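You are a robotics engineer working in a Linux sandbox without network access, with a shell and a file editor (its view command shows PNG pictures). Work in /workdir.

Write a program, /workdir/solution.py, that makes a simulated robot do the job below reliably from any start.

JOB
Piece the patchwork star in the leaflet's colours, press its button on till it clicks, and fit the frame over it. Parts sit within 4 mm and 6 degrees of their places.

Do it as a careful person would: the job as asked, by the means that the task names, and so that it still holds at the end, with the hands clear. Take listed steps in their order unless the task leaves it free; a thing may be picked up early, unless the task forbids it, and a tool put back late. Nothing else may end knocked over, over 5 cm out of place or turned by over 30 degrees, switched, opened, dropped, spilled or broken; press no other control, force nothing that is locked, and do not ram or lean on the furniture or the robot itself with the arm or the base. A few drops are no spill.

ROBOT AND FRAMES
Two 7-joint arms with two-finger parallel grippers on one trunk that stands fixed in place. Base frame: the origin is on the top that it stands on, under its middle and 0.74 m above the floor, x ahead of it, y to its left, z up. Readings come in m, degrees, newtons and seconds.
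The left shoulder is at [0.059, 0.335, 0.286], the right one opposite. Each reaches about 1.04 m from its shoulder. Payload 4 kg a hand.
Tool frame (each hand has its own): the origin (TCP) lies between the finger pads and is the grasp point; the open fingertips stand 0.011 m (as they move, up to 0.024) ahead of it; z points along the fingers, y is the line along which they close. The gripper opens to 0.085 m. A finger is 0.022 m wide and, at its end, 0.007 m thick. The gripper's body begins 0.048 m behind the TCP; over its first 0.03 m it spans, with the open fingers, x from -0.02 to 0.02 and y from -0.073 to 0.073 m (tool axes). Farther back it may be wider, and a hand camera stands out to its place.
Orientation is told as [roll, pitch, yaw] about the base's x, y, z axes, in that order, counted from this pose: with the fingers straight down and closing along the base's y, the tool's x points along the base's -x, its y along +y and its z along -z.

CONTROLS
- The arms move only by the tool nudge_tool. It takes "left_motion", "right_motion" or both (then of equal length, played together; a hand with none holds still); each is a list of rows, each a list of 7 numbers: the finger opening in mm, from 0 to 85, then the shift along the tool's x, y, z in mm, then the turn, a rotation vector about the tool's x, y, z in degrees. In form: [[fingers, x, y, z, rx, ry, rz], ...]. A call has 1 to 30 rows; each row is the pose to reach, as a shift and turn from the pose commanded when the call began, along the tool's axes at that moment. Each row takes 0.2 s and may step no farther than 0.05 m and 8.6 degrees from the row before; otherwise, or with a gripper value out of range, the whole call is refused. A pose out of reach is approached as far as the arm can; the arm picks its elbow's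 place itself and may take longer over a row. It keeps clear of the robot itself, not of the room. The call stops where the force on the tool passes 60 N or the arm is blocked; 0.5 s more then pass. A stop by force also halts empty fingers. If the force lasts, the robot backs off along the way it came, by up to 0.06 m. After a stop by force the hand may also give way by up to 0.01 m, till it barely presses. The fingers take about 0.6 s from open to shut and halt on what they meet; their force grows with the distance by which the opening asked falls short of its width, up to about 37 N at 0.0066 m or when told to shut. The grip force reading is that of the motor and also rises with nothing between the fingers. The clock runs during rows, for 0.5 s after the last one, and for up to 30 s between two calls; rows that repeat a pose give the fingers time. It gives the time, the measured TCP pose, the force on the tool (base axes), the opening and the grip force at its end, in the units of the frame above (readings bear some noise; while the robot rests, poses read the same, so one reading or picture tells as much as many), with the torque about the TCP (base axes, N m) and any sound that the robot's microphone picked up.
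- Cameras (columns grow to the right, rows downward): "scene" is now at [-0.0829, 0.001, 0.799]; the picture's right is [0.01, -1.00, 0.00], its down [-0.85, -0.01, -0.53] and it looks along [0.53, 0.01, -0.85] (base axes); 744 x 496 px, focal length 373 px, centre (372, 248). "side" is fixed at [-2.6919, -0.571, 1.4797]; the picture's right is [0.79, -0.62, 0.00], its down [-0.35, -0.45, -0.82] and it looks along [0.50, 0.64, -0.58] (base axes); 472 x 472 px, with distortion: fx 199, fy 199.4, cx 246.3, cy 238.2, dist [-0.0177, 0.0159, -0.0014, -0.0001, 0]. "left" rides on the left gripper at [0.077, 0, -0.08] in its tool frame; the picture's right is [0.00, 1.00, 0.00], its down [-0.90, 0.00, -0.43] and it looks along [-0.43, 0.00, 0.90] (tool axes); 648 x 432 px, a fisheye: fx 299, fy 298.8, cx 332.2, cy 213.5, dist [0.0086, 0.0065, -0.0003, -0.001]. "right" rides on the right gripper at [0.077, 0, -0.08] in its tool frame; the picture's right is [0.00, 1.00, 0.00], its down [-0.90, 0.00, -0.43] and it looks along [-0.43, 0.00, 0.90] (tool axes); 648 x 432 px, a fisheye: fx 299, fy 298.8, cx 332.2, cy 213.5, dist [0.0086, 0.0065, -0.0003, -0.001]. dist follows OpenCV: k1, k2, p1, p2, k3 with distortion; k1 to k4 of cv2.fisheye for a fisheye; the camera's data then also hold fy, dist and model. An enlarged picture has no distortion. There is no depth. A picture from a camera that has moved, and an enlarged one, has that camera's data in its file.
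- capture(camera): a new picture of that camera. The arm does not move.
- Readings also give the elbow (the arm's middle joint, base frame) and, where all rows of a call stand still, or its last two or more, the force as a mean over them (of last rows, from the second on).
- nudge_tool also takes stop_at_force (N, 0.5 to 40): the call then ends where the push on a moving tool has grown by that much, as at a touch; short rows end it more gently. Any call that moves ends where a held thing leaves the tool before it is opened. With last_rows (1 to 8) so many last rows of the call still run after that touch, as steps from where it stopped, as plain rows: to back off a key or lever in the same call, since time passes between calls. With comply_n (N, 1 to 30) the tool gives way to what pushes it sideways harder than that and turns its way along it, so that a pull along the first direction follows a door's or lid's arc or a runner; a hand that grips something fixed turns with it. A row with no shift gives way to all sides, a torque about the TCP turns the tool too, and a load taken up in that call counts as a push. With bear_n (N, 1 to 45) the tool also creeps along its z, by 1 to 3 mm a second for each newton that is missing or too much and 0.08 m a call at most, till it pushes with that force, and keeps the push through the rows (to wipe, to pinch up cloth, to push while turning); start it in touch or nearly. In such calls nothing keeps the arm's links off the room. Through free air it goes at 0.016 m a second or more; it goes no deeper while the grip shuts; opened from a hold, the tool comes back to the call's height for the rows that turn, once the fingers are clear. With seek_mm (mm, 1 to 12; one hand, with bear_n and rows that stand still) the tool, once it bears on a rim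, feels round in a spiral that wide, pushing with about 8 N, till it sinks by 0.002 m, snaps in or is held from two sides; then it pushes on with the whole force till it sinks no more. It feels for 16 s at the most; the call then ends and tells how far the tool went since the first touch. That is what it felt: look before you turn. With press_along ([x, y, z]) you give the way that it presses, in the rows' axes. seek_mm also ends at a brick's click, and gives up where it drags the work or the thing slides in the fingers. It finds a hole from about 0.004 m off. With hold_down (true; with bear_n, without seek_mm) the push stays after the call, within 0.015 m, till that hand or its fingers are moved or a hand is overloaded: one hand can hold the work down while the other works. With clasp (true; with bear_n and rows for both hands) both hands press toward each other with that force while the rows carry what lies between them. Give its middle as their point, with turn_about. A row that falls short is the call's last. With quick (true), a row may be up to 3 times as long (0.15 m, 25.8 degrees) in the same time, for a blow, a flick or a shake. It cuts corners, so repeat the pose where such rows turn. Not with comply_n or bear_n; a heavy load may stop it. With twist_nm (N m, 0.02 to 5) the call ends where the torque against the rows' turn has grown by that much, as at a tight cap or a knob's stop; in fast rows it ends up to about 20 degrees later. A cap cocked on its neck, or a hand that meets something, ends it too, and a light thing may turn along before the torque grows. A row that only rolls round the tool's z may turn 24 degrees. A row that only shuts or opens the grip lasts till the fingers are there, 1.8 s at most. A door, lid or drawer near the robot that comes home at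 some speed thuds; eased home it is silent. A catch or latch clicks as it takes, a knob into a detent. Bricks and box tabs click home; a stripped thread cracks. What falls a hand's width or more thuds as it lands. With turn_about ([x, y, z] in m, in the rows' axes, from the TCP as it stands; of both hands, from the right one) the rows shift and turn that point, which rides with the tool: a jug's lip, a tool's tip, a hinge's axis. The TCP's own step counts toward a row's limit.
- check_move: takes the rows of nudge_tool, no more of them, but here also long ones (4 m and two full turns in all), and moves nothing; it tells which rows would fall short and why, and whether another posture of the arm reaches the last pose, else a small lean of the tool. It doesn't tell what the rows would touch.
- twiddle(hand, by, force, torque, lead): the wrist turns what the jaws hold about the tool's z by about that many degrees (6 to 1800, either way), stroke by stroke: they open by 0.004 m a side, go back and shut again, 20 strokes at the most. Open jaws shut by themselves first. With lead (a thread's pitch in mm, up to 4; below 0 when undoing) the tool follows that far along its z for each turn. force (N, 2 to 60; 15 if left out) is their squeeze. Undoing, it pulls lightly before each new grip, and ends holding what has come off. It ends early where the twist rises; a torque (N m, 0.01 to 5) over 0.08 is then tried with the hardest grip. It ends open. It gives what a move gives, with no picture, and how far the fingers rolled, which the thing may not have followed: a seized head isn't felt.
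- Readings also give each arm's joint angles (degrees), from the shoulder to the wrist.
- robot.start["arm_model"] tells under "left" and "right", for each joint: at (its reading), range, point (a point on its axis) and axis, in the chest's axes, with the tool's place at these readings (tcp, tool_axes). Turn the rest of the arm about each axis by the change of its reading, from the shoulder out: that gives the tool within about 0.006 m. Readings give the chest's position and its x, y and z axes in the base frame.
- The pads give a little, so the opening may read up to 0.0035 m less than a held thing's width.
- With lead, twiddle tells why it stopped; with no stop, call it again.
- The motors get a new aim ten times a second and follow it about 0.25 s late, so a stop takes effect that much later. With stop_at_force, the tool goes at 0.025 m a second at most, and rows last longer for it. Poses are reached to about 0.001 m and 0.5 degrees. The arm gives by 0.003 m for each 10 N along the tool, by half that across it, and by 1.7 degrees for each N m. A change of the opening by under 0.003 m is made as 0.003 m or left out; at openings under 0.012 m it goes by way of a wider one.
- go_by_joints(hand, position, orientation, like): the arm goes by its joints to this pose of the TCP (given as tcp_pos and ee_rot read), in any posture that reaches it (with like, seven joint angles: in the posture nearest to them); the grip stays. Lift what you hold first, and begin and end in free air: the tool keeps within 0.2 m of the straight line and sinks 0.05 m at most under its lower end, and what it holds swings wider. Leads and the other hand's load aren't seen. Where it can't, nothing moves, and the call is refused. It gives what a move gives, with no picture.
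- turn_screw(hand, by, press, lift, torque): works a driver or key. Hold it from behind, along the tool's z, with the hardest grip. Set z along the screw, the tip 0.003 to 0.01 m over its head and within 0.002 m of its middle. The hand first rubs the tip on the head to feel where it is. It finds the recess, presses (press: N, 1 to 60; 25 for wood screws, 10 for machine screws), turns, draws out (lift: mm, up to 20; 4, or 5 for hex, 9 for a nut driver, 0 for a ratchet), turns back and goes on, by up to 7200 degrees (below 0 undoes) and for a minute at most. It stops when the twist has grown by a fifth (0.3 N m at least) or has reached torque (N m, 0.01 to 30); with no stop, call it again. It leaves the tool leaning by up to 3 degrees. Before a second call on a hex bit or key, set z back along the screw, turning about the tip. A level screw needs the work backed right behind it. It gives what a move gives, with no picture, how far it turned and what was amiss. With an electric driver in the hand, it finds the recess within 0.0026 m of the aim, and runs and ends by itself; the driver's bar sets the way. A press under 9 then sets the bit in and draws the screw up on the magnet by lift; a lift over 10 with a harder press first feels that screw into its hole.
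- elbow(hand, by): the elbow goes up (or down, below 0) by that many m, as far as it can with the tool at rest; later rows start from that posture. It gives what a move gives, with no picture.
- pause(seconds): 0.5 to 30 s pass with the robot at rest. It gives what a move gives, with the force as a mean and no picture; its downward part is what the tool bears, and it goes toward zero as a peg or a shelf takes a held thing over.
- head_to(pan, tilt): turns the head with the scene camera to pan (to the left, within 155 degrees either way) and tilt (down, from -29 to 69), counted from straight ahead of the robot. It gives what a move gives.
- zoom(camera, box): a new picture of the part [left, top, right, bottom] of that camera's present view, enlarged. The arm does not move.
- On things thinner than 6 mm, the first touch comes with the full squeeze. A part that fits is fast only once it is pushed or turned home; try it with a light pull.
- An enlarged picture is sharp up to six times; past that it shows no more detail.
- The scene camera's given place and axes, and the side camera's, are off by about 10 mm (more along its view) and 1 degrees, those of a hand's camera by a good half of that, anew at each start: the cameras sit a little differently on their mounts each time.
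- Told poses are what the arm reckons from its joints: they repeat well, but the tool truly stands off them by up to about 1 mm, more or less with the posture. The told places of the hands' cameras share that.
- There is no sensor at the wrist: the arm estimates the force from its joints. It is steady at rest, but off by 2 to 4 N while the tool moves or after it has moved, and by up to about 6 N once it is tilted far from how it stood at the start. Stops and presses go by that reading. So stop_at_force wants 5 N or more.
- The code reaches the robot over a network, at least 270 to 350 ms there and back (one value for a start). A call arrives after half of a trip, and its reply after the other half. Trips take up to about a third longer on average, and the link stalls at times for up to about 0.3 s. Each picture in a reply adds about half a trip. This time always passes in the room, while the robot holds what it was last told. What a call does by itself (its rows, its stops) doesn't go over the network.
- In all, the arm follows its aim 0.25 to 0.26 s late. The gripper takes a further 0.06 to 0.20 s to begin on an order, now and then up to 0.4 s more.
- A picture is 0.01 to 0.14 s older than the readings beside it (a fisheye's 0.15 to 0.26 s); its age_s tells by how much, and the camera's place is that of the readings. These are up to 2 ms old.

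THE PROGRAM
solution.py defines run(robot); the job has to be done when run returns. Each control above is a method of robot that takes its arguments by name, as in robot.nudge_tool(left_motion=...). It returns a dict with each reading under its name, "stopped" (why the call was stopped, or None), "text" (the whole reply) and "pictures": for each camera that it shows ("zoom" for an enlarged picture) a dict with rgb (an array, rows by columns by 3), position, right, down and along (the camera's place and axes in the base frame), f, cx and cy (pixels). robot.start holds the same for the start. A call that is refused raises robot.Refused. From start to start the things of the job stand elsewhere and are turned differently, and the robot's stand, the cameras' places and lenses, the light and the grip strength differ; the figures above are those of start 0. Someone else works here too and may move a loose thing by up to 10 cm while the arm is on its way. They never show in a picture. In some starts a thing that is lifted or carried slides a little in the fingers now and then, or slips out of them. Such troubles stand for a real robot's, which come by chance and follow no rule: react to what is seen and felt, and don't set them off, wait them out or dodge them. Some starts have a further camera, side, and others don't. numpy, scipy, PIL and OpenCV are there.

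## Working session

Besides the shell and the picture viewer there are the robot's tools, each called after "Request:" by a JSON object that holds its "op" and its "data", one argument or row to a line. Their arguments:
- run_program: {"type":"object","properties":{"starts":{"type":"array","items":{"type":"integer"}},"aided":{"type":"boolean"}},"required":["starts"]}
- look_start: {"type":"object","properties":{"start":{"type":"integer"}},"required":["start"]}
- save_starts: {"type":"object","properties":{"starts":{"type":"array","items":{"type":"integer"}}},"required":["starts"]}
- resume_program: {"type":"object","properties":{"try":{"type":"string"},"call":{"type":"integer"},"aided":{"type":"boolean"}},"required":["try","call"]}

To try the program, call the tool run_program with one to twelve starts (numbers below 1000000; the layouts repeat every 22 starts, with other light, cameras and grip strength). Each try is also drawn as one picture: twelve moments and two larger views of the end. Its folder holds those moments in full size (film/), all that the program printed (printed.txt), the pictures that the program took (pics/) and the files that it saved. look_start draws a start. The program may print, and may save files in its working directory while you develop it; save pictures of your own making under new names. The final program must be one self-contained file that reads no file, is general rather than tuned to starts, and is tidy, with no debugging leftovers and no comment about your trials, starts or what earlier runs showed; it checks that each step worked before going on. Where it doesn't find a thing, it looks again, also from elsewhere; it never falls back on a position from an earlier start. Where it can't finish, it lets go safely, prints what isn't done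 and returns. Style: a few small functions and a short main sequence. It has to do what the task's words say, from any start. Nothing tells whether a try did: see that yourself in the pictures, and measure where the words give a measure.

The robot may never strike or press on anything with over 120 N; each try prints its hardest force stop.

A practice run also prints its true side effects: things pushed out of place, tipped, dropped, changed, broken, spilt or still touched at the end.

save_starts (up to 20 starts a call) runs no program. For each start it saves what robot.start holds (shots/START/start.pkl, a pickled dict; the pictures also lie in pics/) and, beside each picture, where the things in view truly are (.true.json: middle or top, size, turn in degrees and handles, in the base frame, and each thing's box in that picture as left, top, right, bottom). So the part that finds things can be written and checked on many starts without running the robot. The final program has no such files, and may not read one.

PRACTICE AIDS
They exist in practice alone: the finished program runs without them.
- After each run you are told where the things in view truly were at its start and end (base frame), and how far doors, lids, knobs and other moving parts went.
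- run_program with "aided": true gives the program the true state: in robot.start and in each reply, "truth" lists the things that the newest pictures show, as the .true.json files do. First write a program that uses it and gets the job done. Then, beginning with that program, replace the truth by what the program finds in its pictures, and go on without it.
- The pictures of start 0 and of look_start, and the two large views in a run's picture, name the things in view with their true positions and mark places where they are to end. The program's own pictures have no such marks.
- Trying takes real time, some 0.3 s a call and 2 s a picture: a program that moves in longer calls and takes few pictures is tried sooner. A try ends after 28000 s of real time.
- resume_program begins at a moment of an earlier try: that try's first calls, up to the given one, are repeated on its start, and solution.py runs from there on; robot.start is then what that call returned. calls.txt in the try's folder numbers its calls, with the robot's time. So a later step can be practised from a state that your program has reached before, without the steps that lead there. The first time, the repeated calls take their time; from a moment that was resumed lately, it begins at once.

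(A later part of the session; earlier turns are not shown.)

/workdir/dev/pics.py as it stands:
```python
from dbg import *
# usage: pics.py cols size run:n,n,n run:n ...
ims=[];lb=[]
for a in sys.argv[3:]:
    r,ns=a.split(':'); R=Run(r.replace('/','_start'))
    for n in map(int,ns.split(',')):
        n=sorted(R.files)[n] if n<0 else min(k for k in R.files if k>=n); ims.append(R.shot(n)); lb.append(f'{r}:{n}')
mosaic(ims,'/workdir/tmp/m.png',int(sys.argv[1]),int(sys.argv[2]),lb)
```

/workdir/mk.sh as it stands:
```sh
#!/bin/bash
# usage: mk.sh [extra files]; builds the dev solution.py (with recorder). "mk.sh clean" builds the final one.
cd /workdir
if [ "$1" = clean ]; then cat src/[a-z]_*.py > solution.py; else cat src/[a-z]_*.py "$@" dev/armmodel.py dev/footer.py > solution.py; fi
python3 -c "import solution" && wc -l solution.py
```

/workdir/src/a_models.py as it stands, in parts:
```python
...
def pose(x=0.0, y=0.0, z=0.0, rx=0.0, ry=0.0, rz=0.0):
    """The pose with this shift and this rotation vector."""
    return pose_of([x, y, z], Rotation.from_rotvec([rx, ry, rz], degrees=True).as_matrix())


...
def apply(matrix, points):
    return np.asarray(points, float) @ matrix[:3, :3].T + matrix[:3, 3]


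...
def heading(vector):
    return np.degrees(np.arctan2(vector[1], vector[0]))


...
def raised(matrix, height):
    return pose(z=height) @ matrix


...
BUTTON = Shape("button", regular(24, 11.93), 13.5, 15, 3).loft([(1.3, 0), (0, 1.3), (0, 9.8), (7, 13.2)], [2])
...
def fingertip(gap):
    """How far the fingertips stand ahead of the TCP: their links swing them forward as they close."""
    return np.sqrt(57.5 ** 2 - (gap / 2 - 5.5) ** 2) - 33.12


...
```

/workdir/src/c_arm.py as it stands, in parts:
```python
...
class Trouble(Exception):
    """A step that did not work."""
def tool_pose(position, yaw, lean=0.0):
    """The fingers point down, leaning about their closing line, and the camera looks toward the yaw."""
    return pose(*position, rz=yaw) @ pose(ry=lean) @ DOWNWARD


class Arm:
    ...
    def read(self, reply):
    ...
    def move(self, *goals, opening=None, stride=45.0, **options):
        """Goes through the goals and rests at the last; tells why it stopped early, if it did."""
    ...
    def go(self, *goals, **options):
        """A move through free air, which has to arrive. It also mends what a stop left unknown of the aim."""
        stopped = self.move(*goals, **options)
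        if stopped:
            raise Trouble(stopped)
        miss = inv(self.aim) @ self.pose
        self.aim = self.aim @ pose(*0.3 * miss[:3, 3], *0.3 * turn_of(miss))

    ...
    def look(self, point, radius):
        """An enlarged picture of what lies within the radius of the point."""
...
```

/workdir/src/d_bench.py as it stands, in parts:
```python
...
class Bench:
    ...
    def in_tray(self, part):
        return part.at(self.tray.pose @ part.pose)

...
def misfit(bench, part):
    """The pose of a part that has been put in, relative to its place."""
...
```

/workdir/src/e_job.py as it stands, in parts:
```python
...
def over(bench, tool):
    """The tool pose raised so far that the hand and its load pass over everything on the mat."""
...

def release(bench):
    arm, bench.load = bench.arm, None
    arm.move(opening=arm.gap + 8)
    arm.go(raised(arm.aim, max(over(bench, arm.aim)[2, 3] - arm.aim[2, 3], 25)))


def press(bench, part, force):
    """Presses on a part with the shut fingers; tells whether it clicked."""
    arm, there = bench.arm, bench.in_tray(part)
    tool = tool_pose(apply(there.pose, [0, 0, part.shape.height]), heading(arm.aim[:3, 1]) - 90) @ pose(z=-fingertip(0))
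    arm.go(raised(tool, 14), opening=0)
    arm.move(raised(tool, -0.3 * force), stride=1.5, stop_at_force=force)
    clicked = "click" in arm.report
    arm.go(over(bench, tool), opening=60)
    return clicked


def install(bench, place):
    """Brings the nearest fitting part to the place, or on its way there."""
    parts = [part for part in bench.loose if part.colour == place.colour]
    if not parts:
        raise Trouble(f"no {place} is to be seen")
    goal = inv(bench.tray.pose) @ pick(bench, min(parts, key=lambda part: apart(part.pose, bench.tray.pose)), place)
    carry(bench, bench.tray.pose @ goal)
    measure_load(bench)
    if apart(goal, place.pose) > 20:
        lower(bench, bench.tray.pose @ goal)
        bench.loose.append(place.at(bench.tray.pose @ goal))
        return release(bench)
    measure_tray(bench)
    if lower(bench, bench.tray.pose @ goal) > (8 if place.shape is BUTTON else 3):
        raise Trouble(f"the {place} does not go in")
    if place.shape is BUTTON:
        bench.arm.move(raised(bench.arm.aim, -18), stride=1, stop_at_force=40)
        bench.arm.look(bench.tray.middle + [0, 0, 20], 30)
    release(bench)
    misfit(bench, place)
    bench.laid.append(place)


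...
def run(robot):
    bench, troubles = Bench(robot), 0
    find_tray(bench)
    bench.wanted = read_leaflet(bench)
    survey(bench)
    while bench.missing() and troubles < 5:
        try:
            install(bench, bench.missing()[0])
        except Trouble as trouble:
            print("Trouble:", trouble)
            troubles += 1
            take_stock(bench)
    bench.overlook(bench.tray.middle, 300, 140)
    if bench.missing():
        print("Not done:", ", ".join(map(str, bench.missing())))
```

Request:
{"op": "resume_program", "data": {
  "try": "011_start3",
  "call": 226
}}

```text
start 3: the program ran to its end; ended at 539 s after 87 calls; force stops 0; side effects: none; picture: runs/014_start3/film.png
truly, at the start (base frame, m): cream square patch middle [0.127, -0.12, 0.019], turned 45.0 degrees; cream square patch middle [0.184, -0.064, 0.019], turned 45.0 degrees; cream square patch middle [0.24, -0.007, 0.019], turned 45.0 degrees; cream square patch middle [0.297, 0.049, 0.019], turned 45.0 degrees; pink triangle patch middle [0.715, 0.104, 0.019], turned 45.0 degrees; pink triangle patch middle [0.763, 0.152, 0.019], turned 45.0 degrees; pink triangle patch middle [0.811, 0.2, 0.019], turned 45.0 degrees; pink triangle patch middle [0.859, 0.248, 0.019], turned 45.0 degrees; red diamond patch middle [0.35, -0.227, 0.019], turned 135.0 degrees; blue diamond patch middle [0.209, -0.187, 0.019], turned 135.0 degrees; orange diamond patch middle [0.361, -0.035, 0.019], turned 135.0 degrees; green diamond patch middle [0.401, -0.176, 0.019], turned 135.0 degrees; red diamond patch middle [0.31, -0.086, 0.019], turned 135.0 degrees; blue diamond patch middle [0.452, -0.125, 0.019], turned 135.0 degrees; orange diamond patch middle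 [0.299, -0.278, 0.019], turned 135.0 degrees; green diamond patch middle [0.26, -0.136, 0.019], turned 135.0 degrees
truly, at the end (base frame, m): cream square patch middle [0.563, 0.089, 0.031], turned 135.0 degrees; cream square patch middle [0.477, 0.004, 0.031], turned 45.0 degrees; cream square patch middle [0.391, 0.089, 0.031], turned 45.0 degrees; cream square patch middle [0.477, 0.174, 0.031], turned 45.0 degrees; pink triangle patch middle [0.525, 0.138, 0.031], turned 45.0 degrees; pink triangle patch middle [0.429, 0.137, 0.031], turned 135.0 degrees; pink triangle patch middle [0.429, 0.041, 0.031], turned -135.0 degrees; pink triangle patch middle [0.525, 0.042, 0.031], turned -45.0 degrees; red diamond patch middle [0.458, 0.047, 0.031], turned 67.0 degrees; blue diamond patch middle [0.495, 0.046, 0.031], turned 112.0 degrees; orange diamond patch middle [0.434, 0.107, 0.031], turned 157.0 degrees; green diamond patch middle [0.433, 0.071, 0.031], turned -157.0 degrees; red diamond patch middle [0.494, 0.132, 0.031], turned -112.0 degrees; blue diamond patch middle [0.459, 0.131, 0.031], turned 113.0 degrees; orange diamond patch middle [0.52, 0.071, 0.031], turned 158.0 degrees; green diamond patch middle [0.52, 0.106, 0.031], turned -158.0 degrees
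#41 short 0.0
#44 misfit [0.60431835 0.24135273 1.74631546]
#44 tool z 79.1474607088195
#54 misfit [ 0.3247009  -0.36441366  0.96031563]
#66 tool [408.68482386 158.12814279  66.13618496] in tray [-8.26456384e-02  9.60154441e+01  4.47216113e+01]
CRASH n_of(inv(TOLD_MOUNT)@a.mount),2),'tray',_l(b.tray.middle))
    ~~~~^^^
  File "solution.py", line 633, in calibrate
    bench.tray.pose = tray_in(bench, arm.look(bench.tray.middle, 190))
                      ~~~~~~~^^^^^^^^^^^^^^^^^^^^^^^^^^^^^^^^^^^^^^^^^
  File "solution.py", line 615, in tray_in
    raise Trouble("the tray is not where it was")
<run_path>.Trouble: the tray is not where it was
 | real 140 cpu 11
```

```bash
cd /workdir && ./show 014/3 40 86 | cut -c1-190; ./py pics.py 2 640 014/3:65,66,68,82
```

```text
#40 t461.9 l n2 g16 [475.7 89.8 78.4] [0.0 0.4 -179.9] F [0.0 -0.5 1.4] gap 24.1 OFF [-0.3 0.9 -0.0][0.0 -0.3 0.1]
#41 t463.9 l n5 g16 [476.2 88.6 69.5] [0.0 0.4 -179.9] F [-0.2 -0.3 4.0] gap 24.1 OFF [0.2 -0.3 0.6][0.0 -0.3 0.1]
>> short 0.0
#42 t465.3 l n2 g32 [475.8 89.2 68.8] [0.0 0.4 -179.9] F [-0.4 0.9 1.2] gap 32.8 OFF [-0.2 0.3 -0.1][0.0 -0.3 0.1]
#43 t466.5 l n2 g32 [476.2 89.1 95.7] [0.0 0.4 -179.9] F [-1.2 -0.2 -1.2] gap 32.8 OFF [0.2 0.2 0.2][0.0 -0.3 0.1]
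#44 fit misfit brass button s=0.80 [476.7 89.5 43.3] yaw 45.6 tilt 0.1 d [0.6 0.2 1.7 0.1 0.0 0.6]
>> misfit [0.60431835 0.24135273 1.74631546]
>> tool z 79.1474607088195
#45 t468.2 l n2 g0 [476.4 89.1 90.7] [0.2 -0.3 -179.8] F [-0.6 0.0 -0.2] gap 0.0 OFF [-0.1 0.2 -0.4][-0.2 0.3 0.1]
#46 t470.7 l n8 g0 [476.7 89.1 81.2] [0.1 -0.3 -179.9] F [-0.7 0.3 0.7] gap 0.0 OFF [0.2 0.2 0.1][-0.1 0.3 0.0]
#47 t472.3 l n4 g0 [476.9 88.6 80.0] [0.2 -0.2 -179.9] F [-1.6 1.3 6.6] gap 0.0 OFF [0.4 -0.3 2.9][-0.2 0.2 0.0]
#48 t473.9 l n4 g0 [477.0 88.5 79.9] [0.2 -0.1 -179.9] F [-2.5 1.7 12.0] gap 0.0 OFF [0.5 -0.4 5.8][-0.2 0.1 0.0]
#49 t475.5 l n4 g0 [477.0 88.5 79.8] [0.2 -0.1 -179.9] F [-4.1 2.7 17.8] gap 0.0 OFF [0.5 -0.4 8.7][-0.2 0.1 0.0]
#50 t477.1 l n4 g0 [477.1 88.4 79.7] [0.2 -0.1 -179.9] F [-5.7 3.7 23.5] gap 0.0 OFF [0.6 -0.5 11.6][-0.2 0.1 0.0]
#51 t478.8 l n4 g0 [476.8 88.5 78.9] [0.3 0.1 179.7] F [-7.3 4.7 27.7] gap 0.0 heard: snap OFF [0.3 -0.4 13.8][-0.3 -0.1 -0.4]
#52 t480.1 l n2 g0 [475.9 89.3 94.1] [0.2 -0.1 179.6] F [0.1 0.9 0.2] gap 0.0 OFF [-0.6 0.4 -0.0][-0.2 0.1 -0.5]
#53 t481.2 l n2 g60 [476.7 88.8 95.7] [0.3 0.0 -179.9] F [-0.9 1.2 0.3] gap 60.1 OFF [0.2 -0.1 0.2][-0.3 -0.0 0.0]
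#54 fit misfit brass button s=0.79 [476.9 88.9 42.5] yaw 45.3 tilt 0.1 d [0.3 -0.4 1.0 0.1 0.0 0.3]
>> misfit [ 0.3247009  -0.36441366  0.96031563]
#55 t484.4 l n9 g85 [624.3 355.4 232.7] [0.1 10.0 134.8] F [-0.5 0.5 -0.4] gap 84.8 OFF [0.8 0.7 -0.2][-0.1 0.1 -0.3]
#56 fit run brown frame s=0.73 [665.4 310.5 9.5] yaw 45.1 tilt 0.0 d [-1.6 1.0 0.0 0.0 0.0 0.1]
#57 t491.2 l n26 g85 [680.7 297.8 241.5] [0.1 -1.9 -45.0] F [-2.3 1.4 0.2] gap 84.8 OFF [1.1 -0.8 0.3][0.1 0.0 -0.0]
#58 fit run brown frame s=0.68 [665.1 310.0 9.5] yaw 45.0 tilt 0.0 d [-2.2 0.8 0.0 0.0 0.0 -0.0]
#59 t495.6 l n14 g44 [600.0 378.9 102.1] [0.0 0.1 -135.3] F [-1.6 0.3 0.7] gap 43.9 OFF [0.7 -0.0 0.1][0.1 -0.1 -0.3]
#60 fit measure brown frame s=0.58 [665.6 310.3 9.5] yaw 45.0 tilt 0.0 d [-1.6 -1.4 0.0 0.0 0.0 0.0]
#60 fit measure brown frame s=0.15 [666.1 319.3 21.5] yaw 51.1 tilt 0.0 d [-3.3 -8.1 0.0 0.0 0.0 6.1]
#60 fit measure brown frame s=0.58 [665.6 310.3 9.5] yaw 45.0 tilt 0.0 d [-1.6 0.7 0.0 0.0 0.0 0.0]
#61 t498.1 l n2 g44 [598.1 378.1 72.5] [0.0 0.1 -135.2] F [-0.9 0.6 0.9] gap 43.9 OFF [0.6 -0.2 -0.3][0.1 -0.1 -0.2]
#62 t500.1 l n6 g44 [597.3 377.9 54.3] [0.0 0.1 -135.2] F [-0.3 -0.1 2.2] gap 43.9 OFF [-0.2 -0.4 -0.5][0.1 -0.1 -0.2]
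#63 t502.0 l n2 g20 [597.7 377.9 54.7] [0.1 0.2 -134.7] F [-0.8 -0.2 2.2] gap 27.6 OFF [0.2 -0.2 0.0][0.0 -0.2 0.3]
#64 t505.5 l n13 g20 [408.4 157.1 111.8] [-0.3 -0.2 -135.0] F [-1.0 -0.4 -3.5] gap 27.6 OFF [0.0 0.2 0.5][0.1 0.4 -0.0]
#65 fit measure_load brown frame s=0.68 [475.8 89.4 67.2] yaw 44.9 tilt 0.6 d [-0.0 0.4 1.1 -0.3 0.4 -0.1]
#66 fit measure_tray wooden tray s=0.77 [476.6 90.2 21.4] yaw 45.0 tilt 0.0 d [1.0 0.8 -0.1 0.0 0.0 -0.1]
>> tool [408.68482386 158.12814279  66.13618496] in tray [-8.26456384e-02  9.60154441e+01  4.47216113e+01]
#67 t507.8 l n2 g20 [408.5 158.4 90.1] [-0.4 0.5 -135.0] F [-1.0 0.0 -1.3] gap 27.6 OFF [-0.2 0.3 -0.0][0.1 -0.1 -0.0]
#70 t510.6 l n5 g20 [409.4 158.3 83.6] [-0.4 0.5 -135.0] F [-1.1 -0.1 -0.7] gap 27.6 OFF [0.7 0.2 0.5][0.1 -0.1 -0.0]
#71 t512.0 l n3 g20 [408.8 157.9 80.1] [-0.4 0.5 -135.0] F [-1.2 0.9 -0.2] gap 27.6 OFF [0.1 -0.2 -0.0][0.1 -0.1 -0.0]
#72 t513.4 l n3 g20 [409.1 157.9 79.0] [-0.3 0.5 -135.0] F [-0.9 0.8 0.5] gap 27.6 OFF [0.4 -0.2 0.9][0.0 -0.2 -0.0]
#73 t514.9 l n3 g20 [409.6 157.7 76.5] [-0.1 0.3 -134.9] F [-0.4 -0.2 1.1] gap 27.6 OFF [0.9 -0.4 0.4][-0.3 -0.2 0.1]
#74 t516.2 l n3 g20 [409.2 157.3 74.4] [0.3 0.3 -134.8] F [0.4 -1.3 1.4] gap 27.6 OFF [0.5 -0.8 1.3][-0.5 -0.4 0.2]
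#75 t517.7 l n3 g20 [409.5 157.4 70.5] [0.0 0.3 -134.9] F [0.2 -1.4 -0.3] gap 27.6 OFF [0.8 -0.7 0.4][-0.3 -0.2 0.1]
#76 t519.1 l n3 g20 [409.3 157.4 68.1] [0.0 0.5 -134.9] F [0.8 -1.9 -0.9] gap 27.6 OFF [0.6 -0.7 1.0][-0.2 -0.4 0.1]
#78 t521.0 l n2 g36 [409.3 157.8 68.0] [-0.5 0.4 -134.9] F [-0.5 0.9 1.2] gap 36.0 OFF [0.6 -0.3 0.9][0.1 0.1 0.1]
#79 t522.2 l n2 g36 [409.0 157.4 102.4] [-0.2 0.4 -135.0] F [-1.9 1.7 0.3] gap 36.0 OFF [0.3 -0.7 0.5][-0.1 -0.2 -0.0]
#80 t525.8 l n14 g85 [433.4 134.2 229.4] [-0.1 10.0 134.9] F [-1.6 0.1 0.2] gap 85.2 OFF [0.6 0.1 0.1][0.1 -0.1 -0.0]
#81 fit run brown frame s=0.72 [476.5 90.4 21.7] yaw 45.1 tilt 0.1 d [0.1 0.2 0.3 0.1 -0.0 0.1]
#82 t529.5 l n10 g85 [434.6 472.5 369.8] [0.1 -0.1 -176.7] F [-1.7 -0.1 0.2] gap 85.2 OFF [-0.4 0.4 -0.2][-0.1 0.1 0.1]
#83 t534.1 r n15 g85 [432.8 133.5 270.1] [-0.1 10.1 134.9] F [-1.6 -1.2 -1.9] gap 85.2 OFF [-0.0 -0.6 0.8][-0.0 -0.1 -0.0]
#84 t536.2 r n2 g85 [432.1 134.7 249.0] [-0.1 10.1 134.9] F [-2.1 -0.6 -2.1] gap 85.2 OFF [-0.7 0.6 -0.3][-0.0 -0.1 -0.0]
#85 fit find_mount  fingers s=0.86 [434.7 135.9 261.2] yaw -45.9 tilt 170.2 d [3.1 -2.1 -11.7 0.2 -0.3 0.8]
#86 t538.0 r n2 g85 [432.2 134.5 249.0] [-0.1 10.1 134.9] F [-2.1 -0.6 -2.0] gap 85.2 OFF [-0.6 0.4 -0.3][-0.0 -0.1 -0.0]
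```

View /workdir/tmp/m.png

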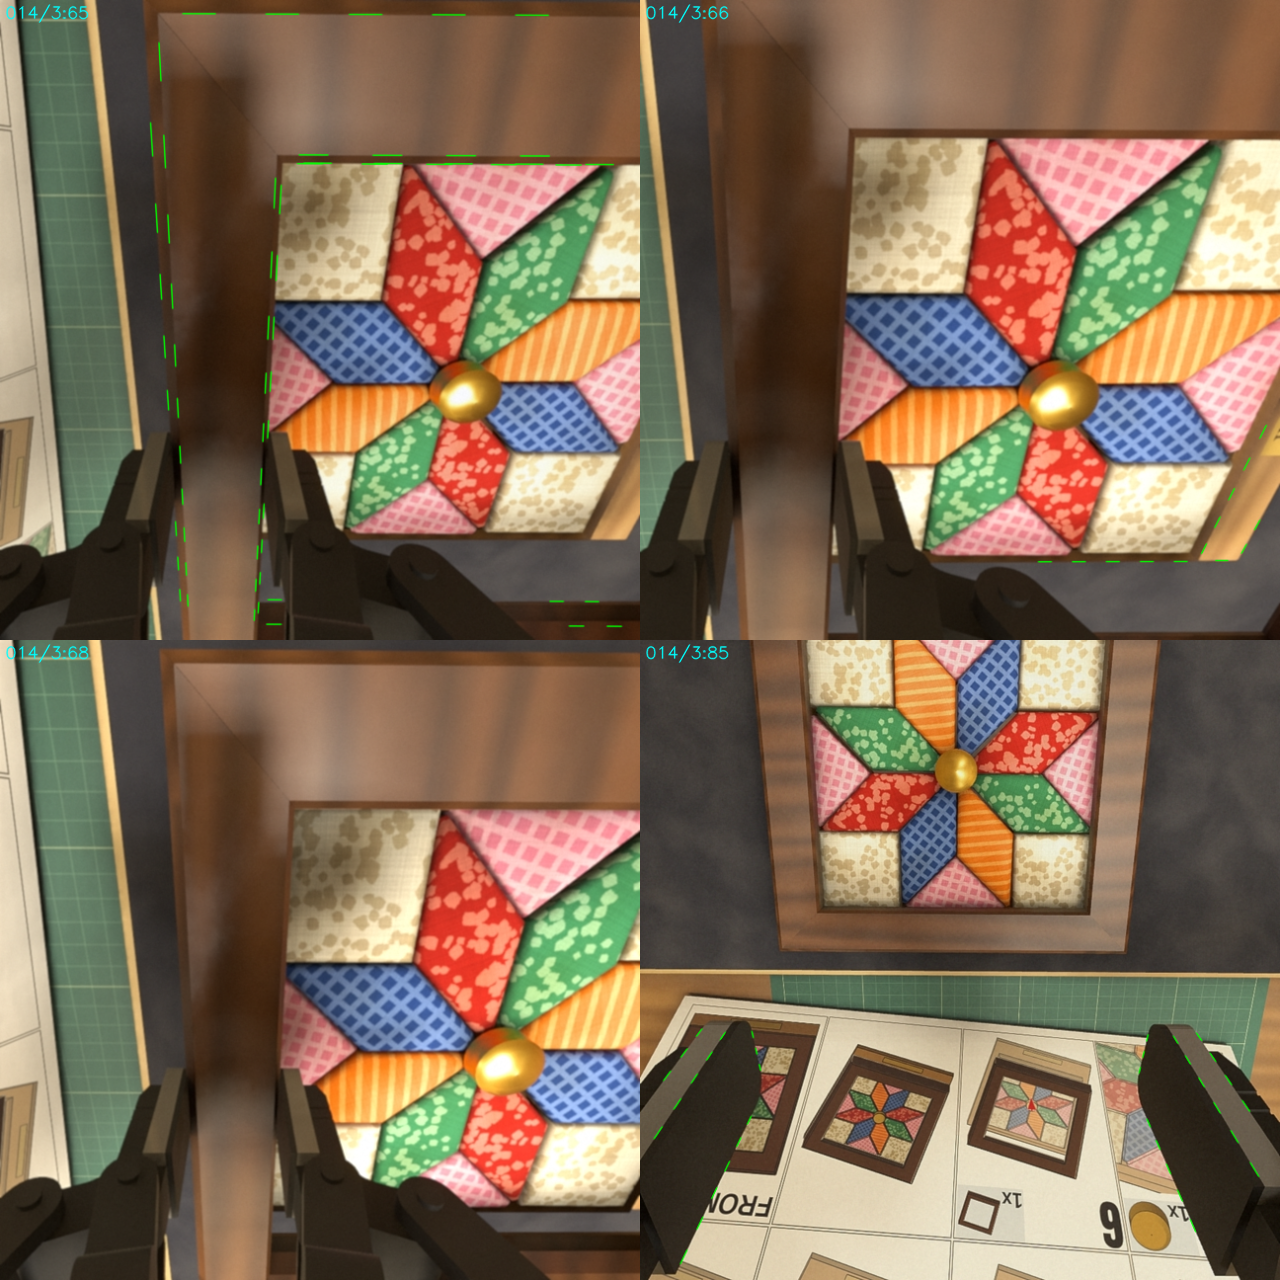

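```bash
cd /workdir
python3 - <<'EOF'
p='src/e_job.py'; s=open(p).read()
a=s.index('def press('); b=s.index('def install(')
s=s[:a]+'''def press(bench, button):
    """Presses on the button with the shut fingers, harder and harder, till it is heard to click."""
    arm, top = bench.arm, apply(bench.in_tray(button).pose, [0, 0, BUTTON.height])
    tool = tool_pose(top, heading(arm.aim[:3, 1]) - 90) @ pose(z=-fingertip(0))
    arm.go(raised(tool, 12), opening=0)
    for depth in range(6, 31, 4):
        stopped = arm.move(raised(tool, -depth), stride=2)
        clicked = "snap" in arm.report or "click" in arm.report
        if clicked or stopped:
            break
    arm.move(raised(tool, 12))
    arm.go(over(bench, tool), opening=60)
    if not clicked:
        raise Trouble("the button has not clicked")


'''+s[b:]
s=s.replace('''    if place.shape is BUTTON:
        bench.arm.move(raised(bench.arm.aim, -18), stride=1, stop_at_force=40)
        bench.arm.look(bench.tray.middle + [0, 0, 20], 30)
    release(bench)
    misfit(bench, place)
''','''    release(bench)
    misfit(bench, place)
    if place.shape is BUTTON:
        press(bench, place)
''')
s=s.replace("troubles < 5","troubles < 4")
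open(p,'w').write(s)
EOF
./mk.sh
```

```text
964 solution.py
```

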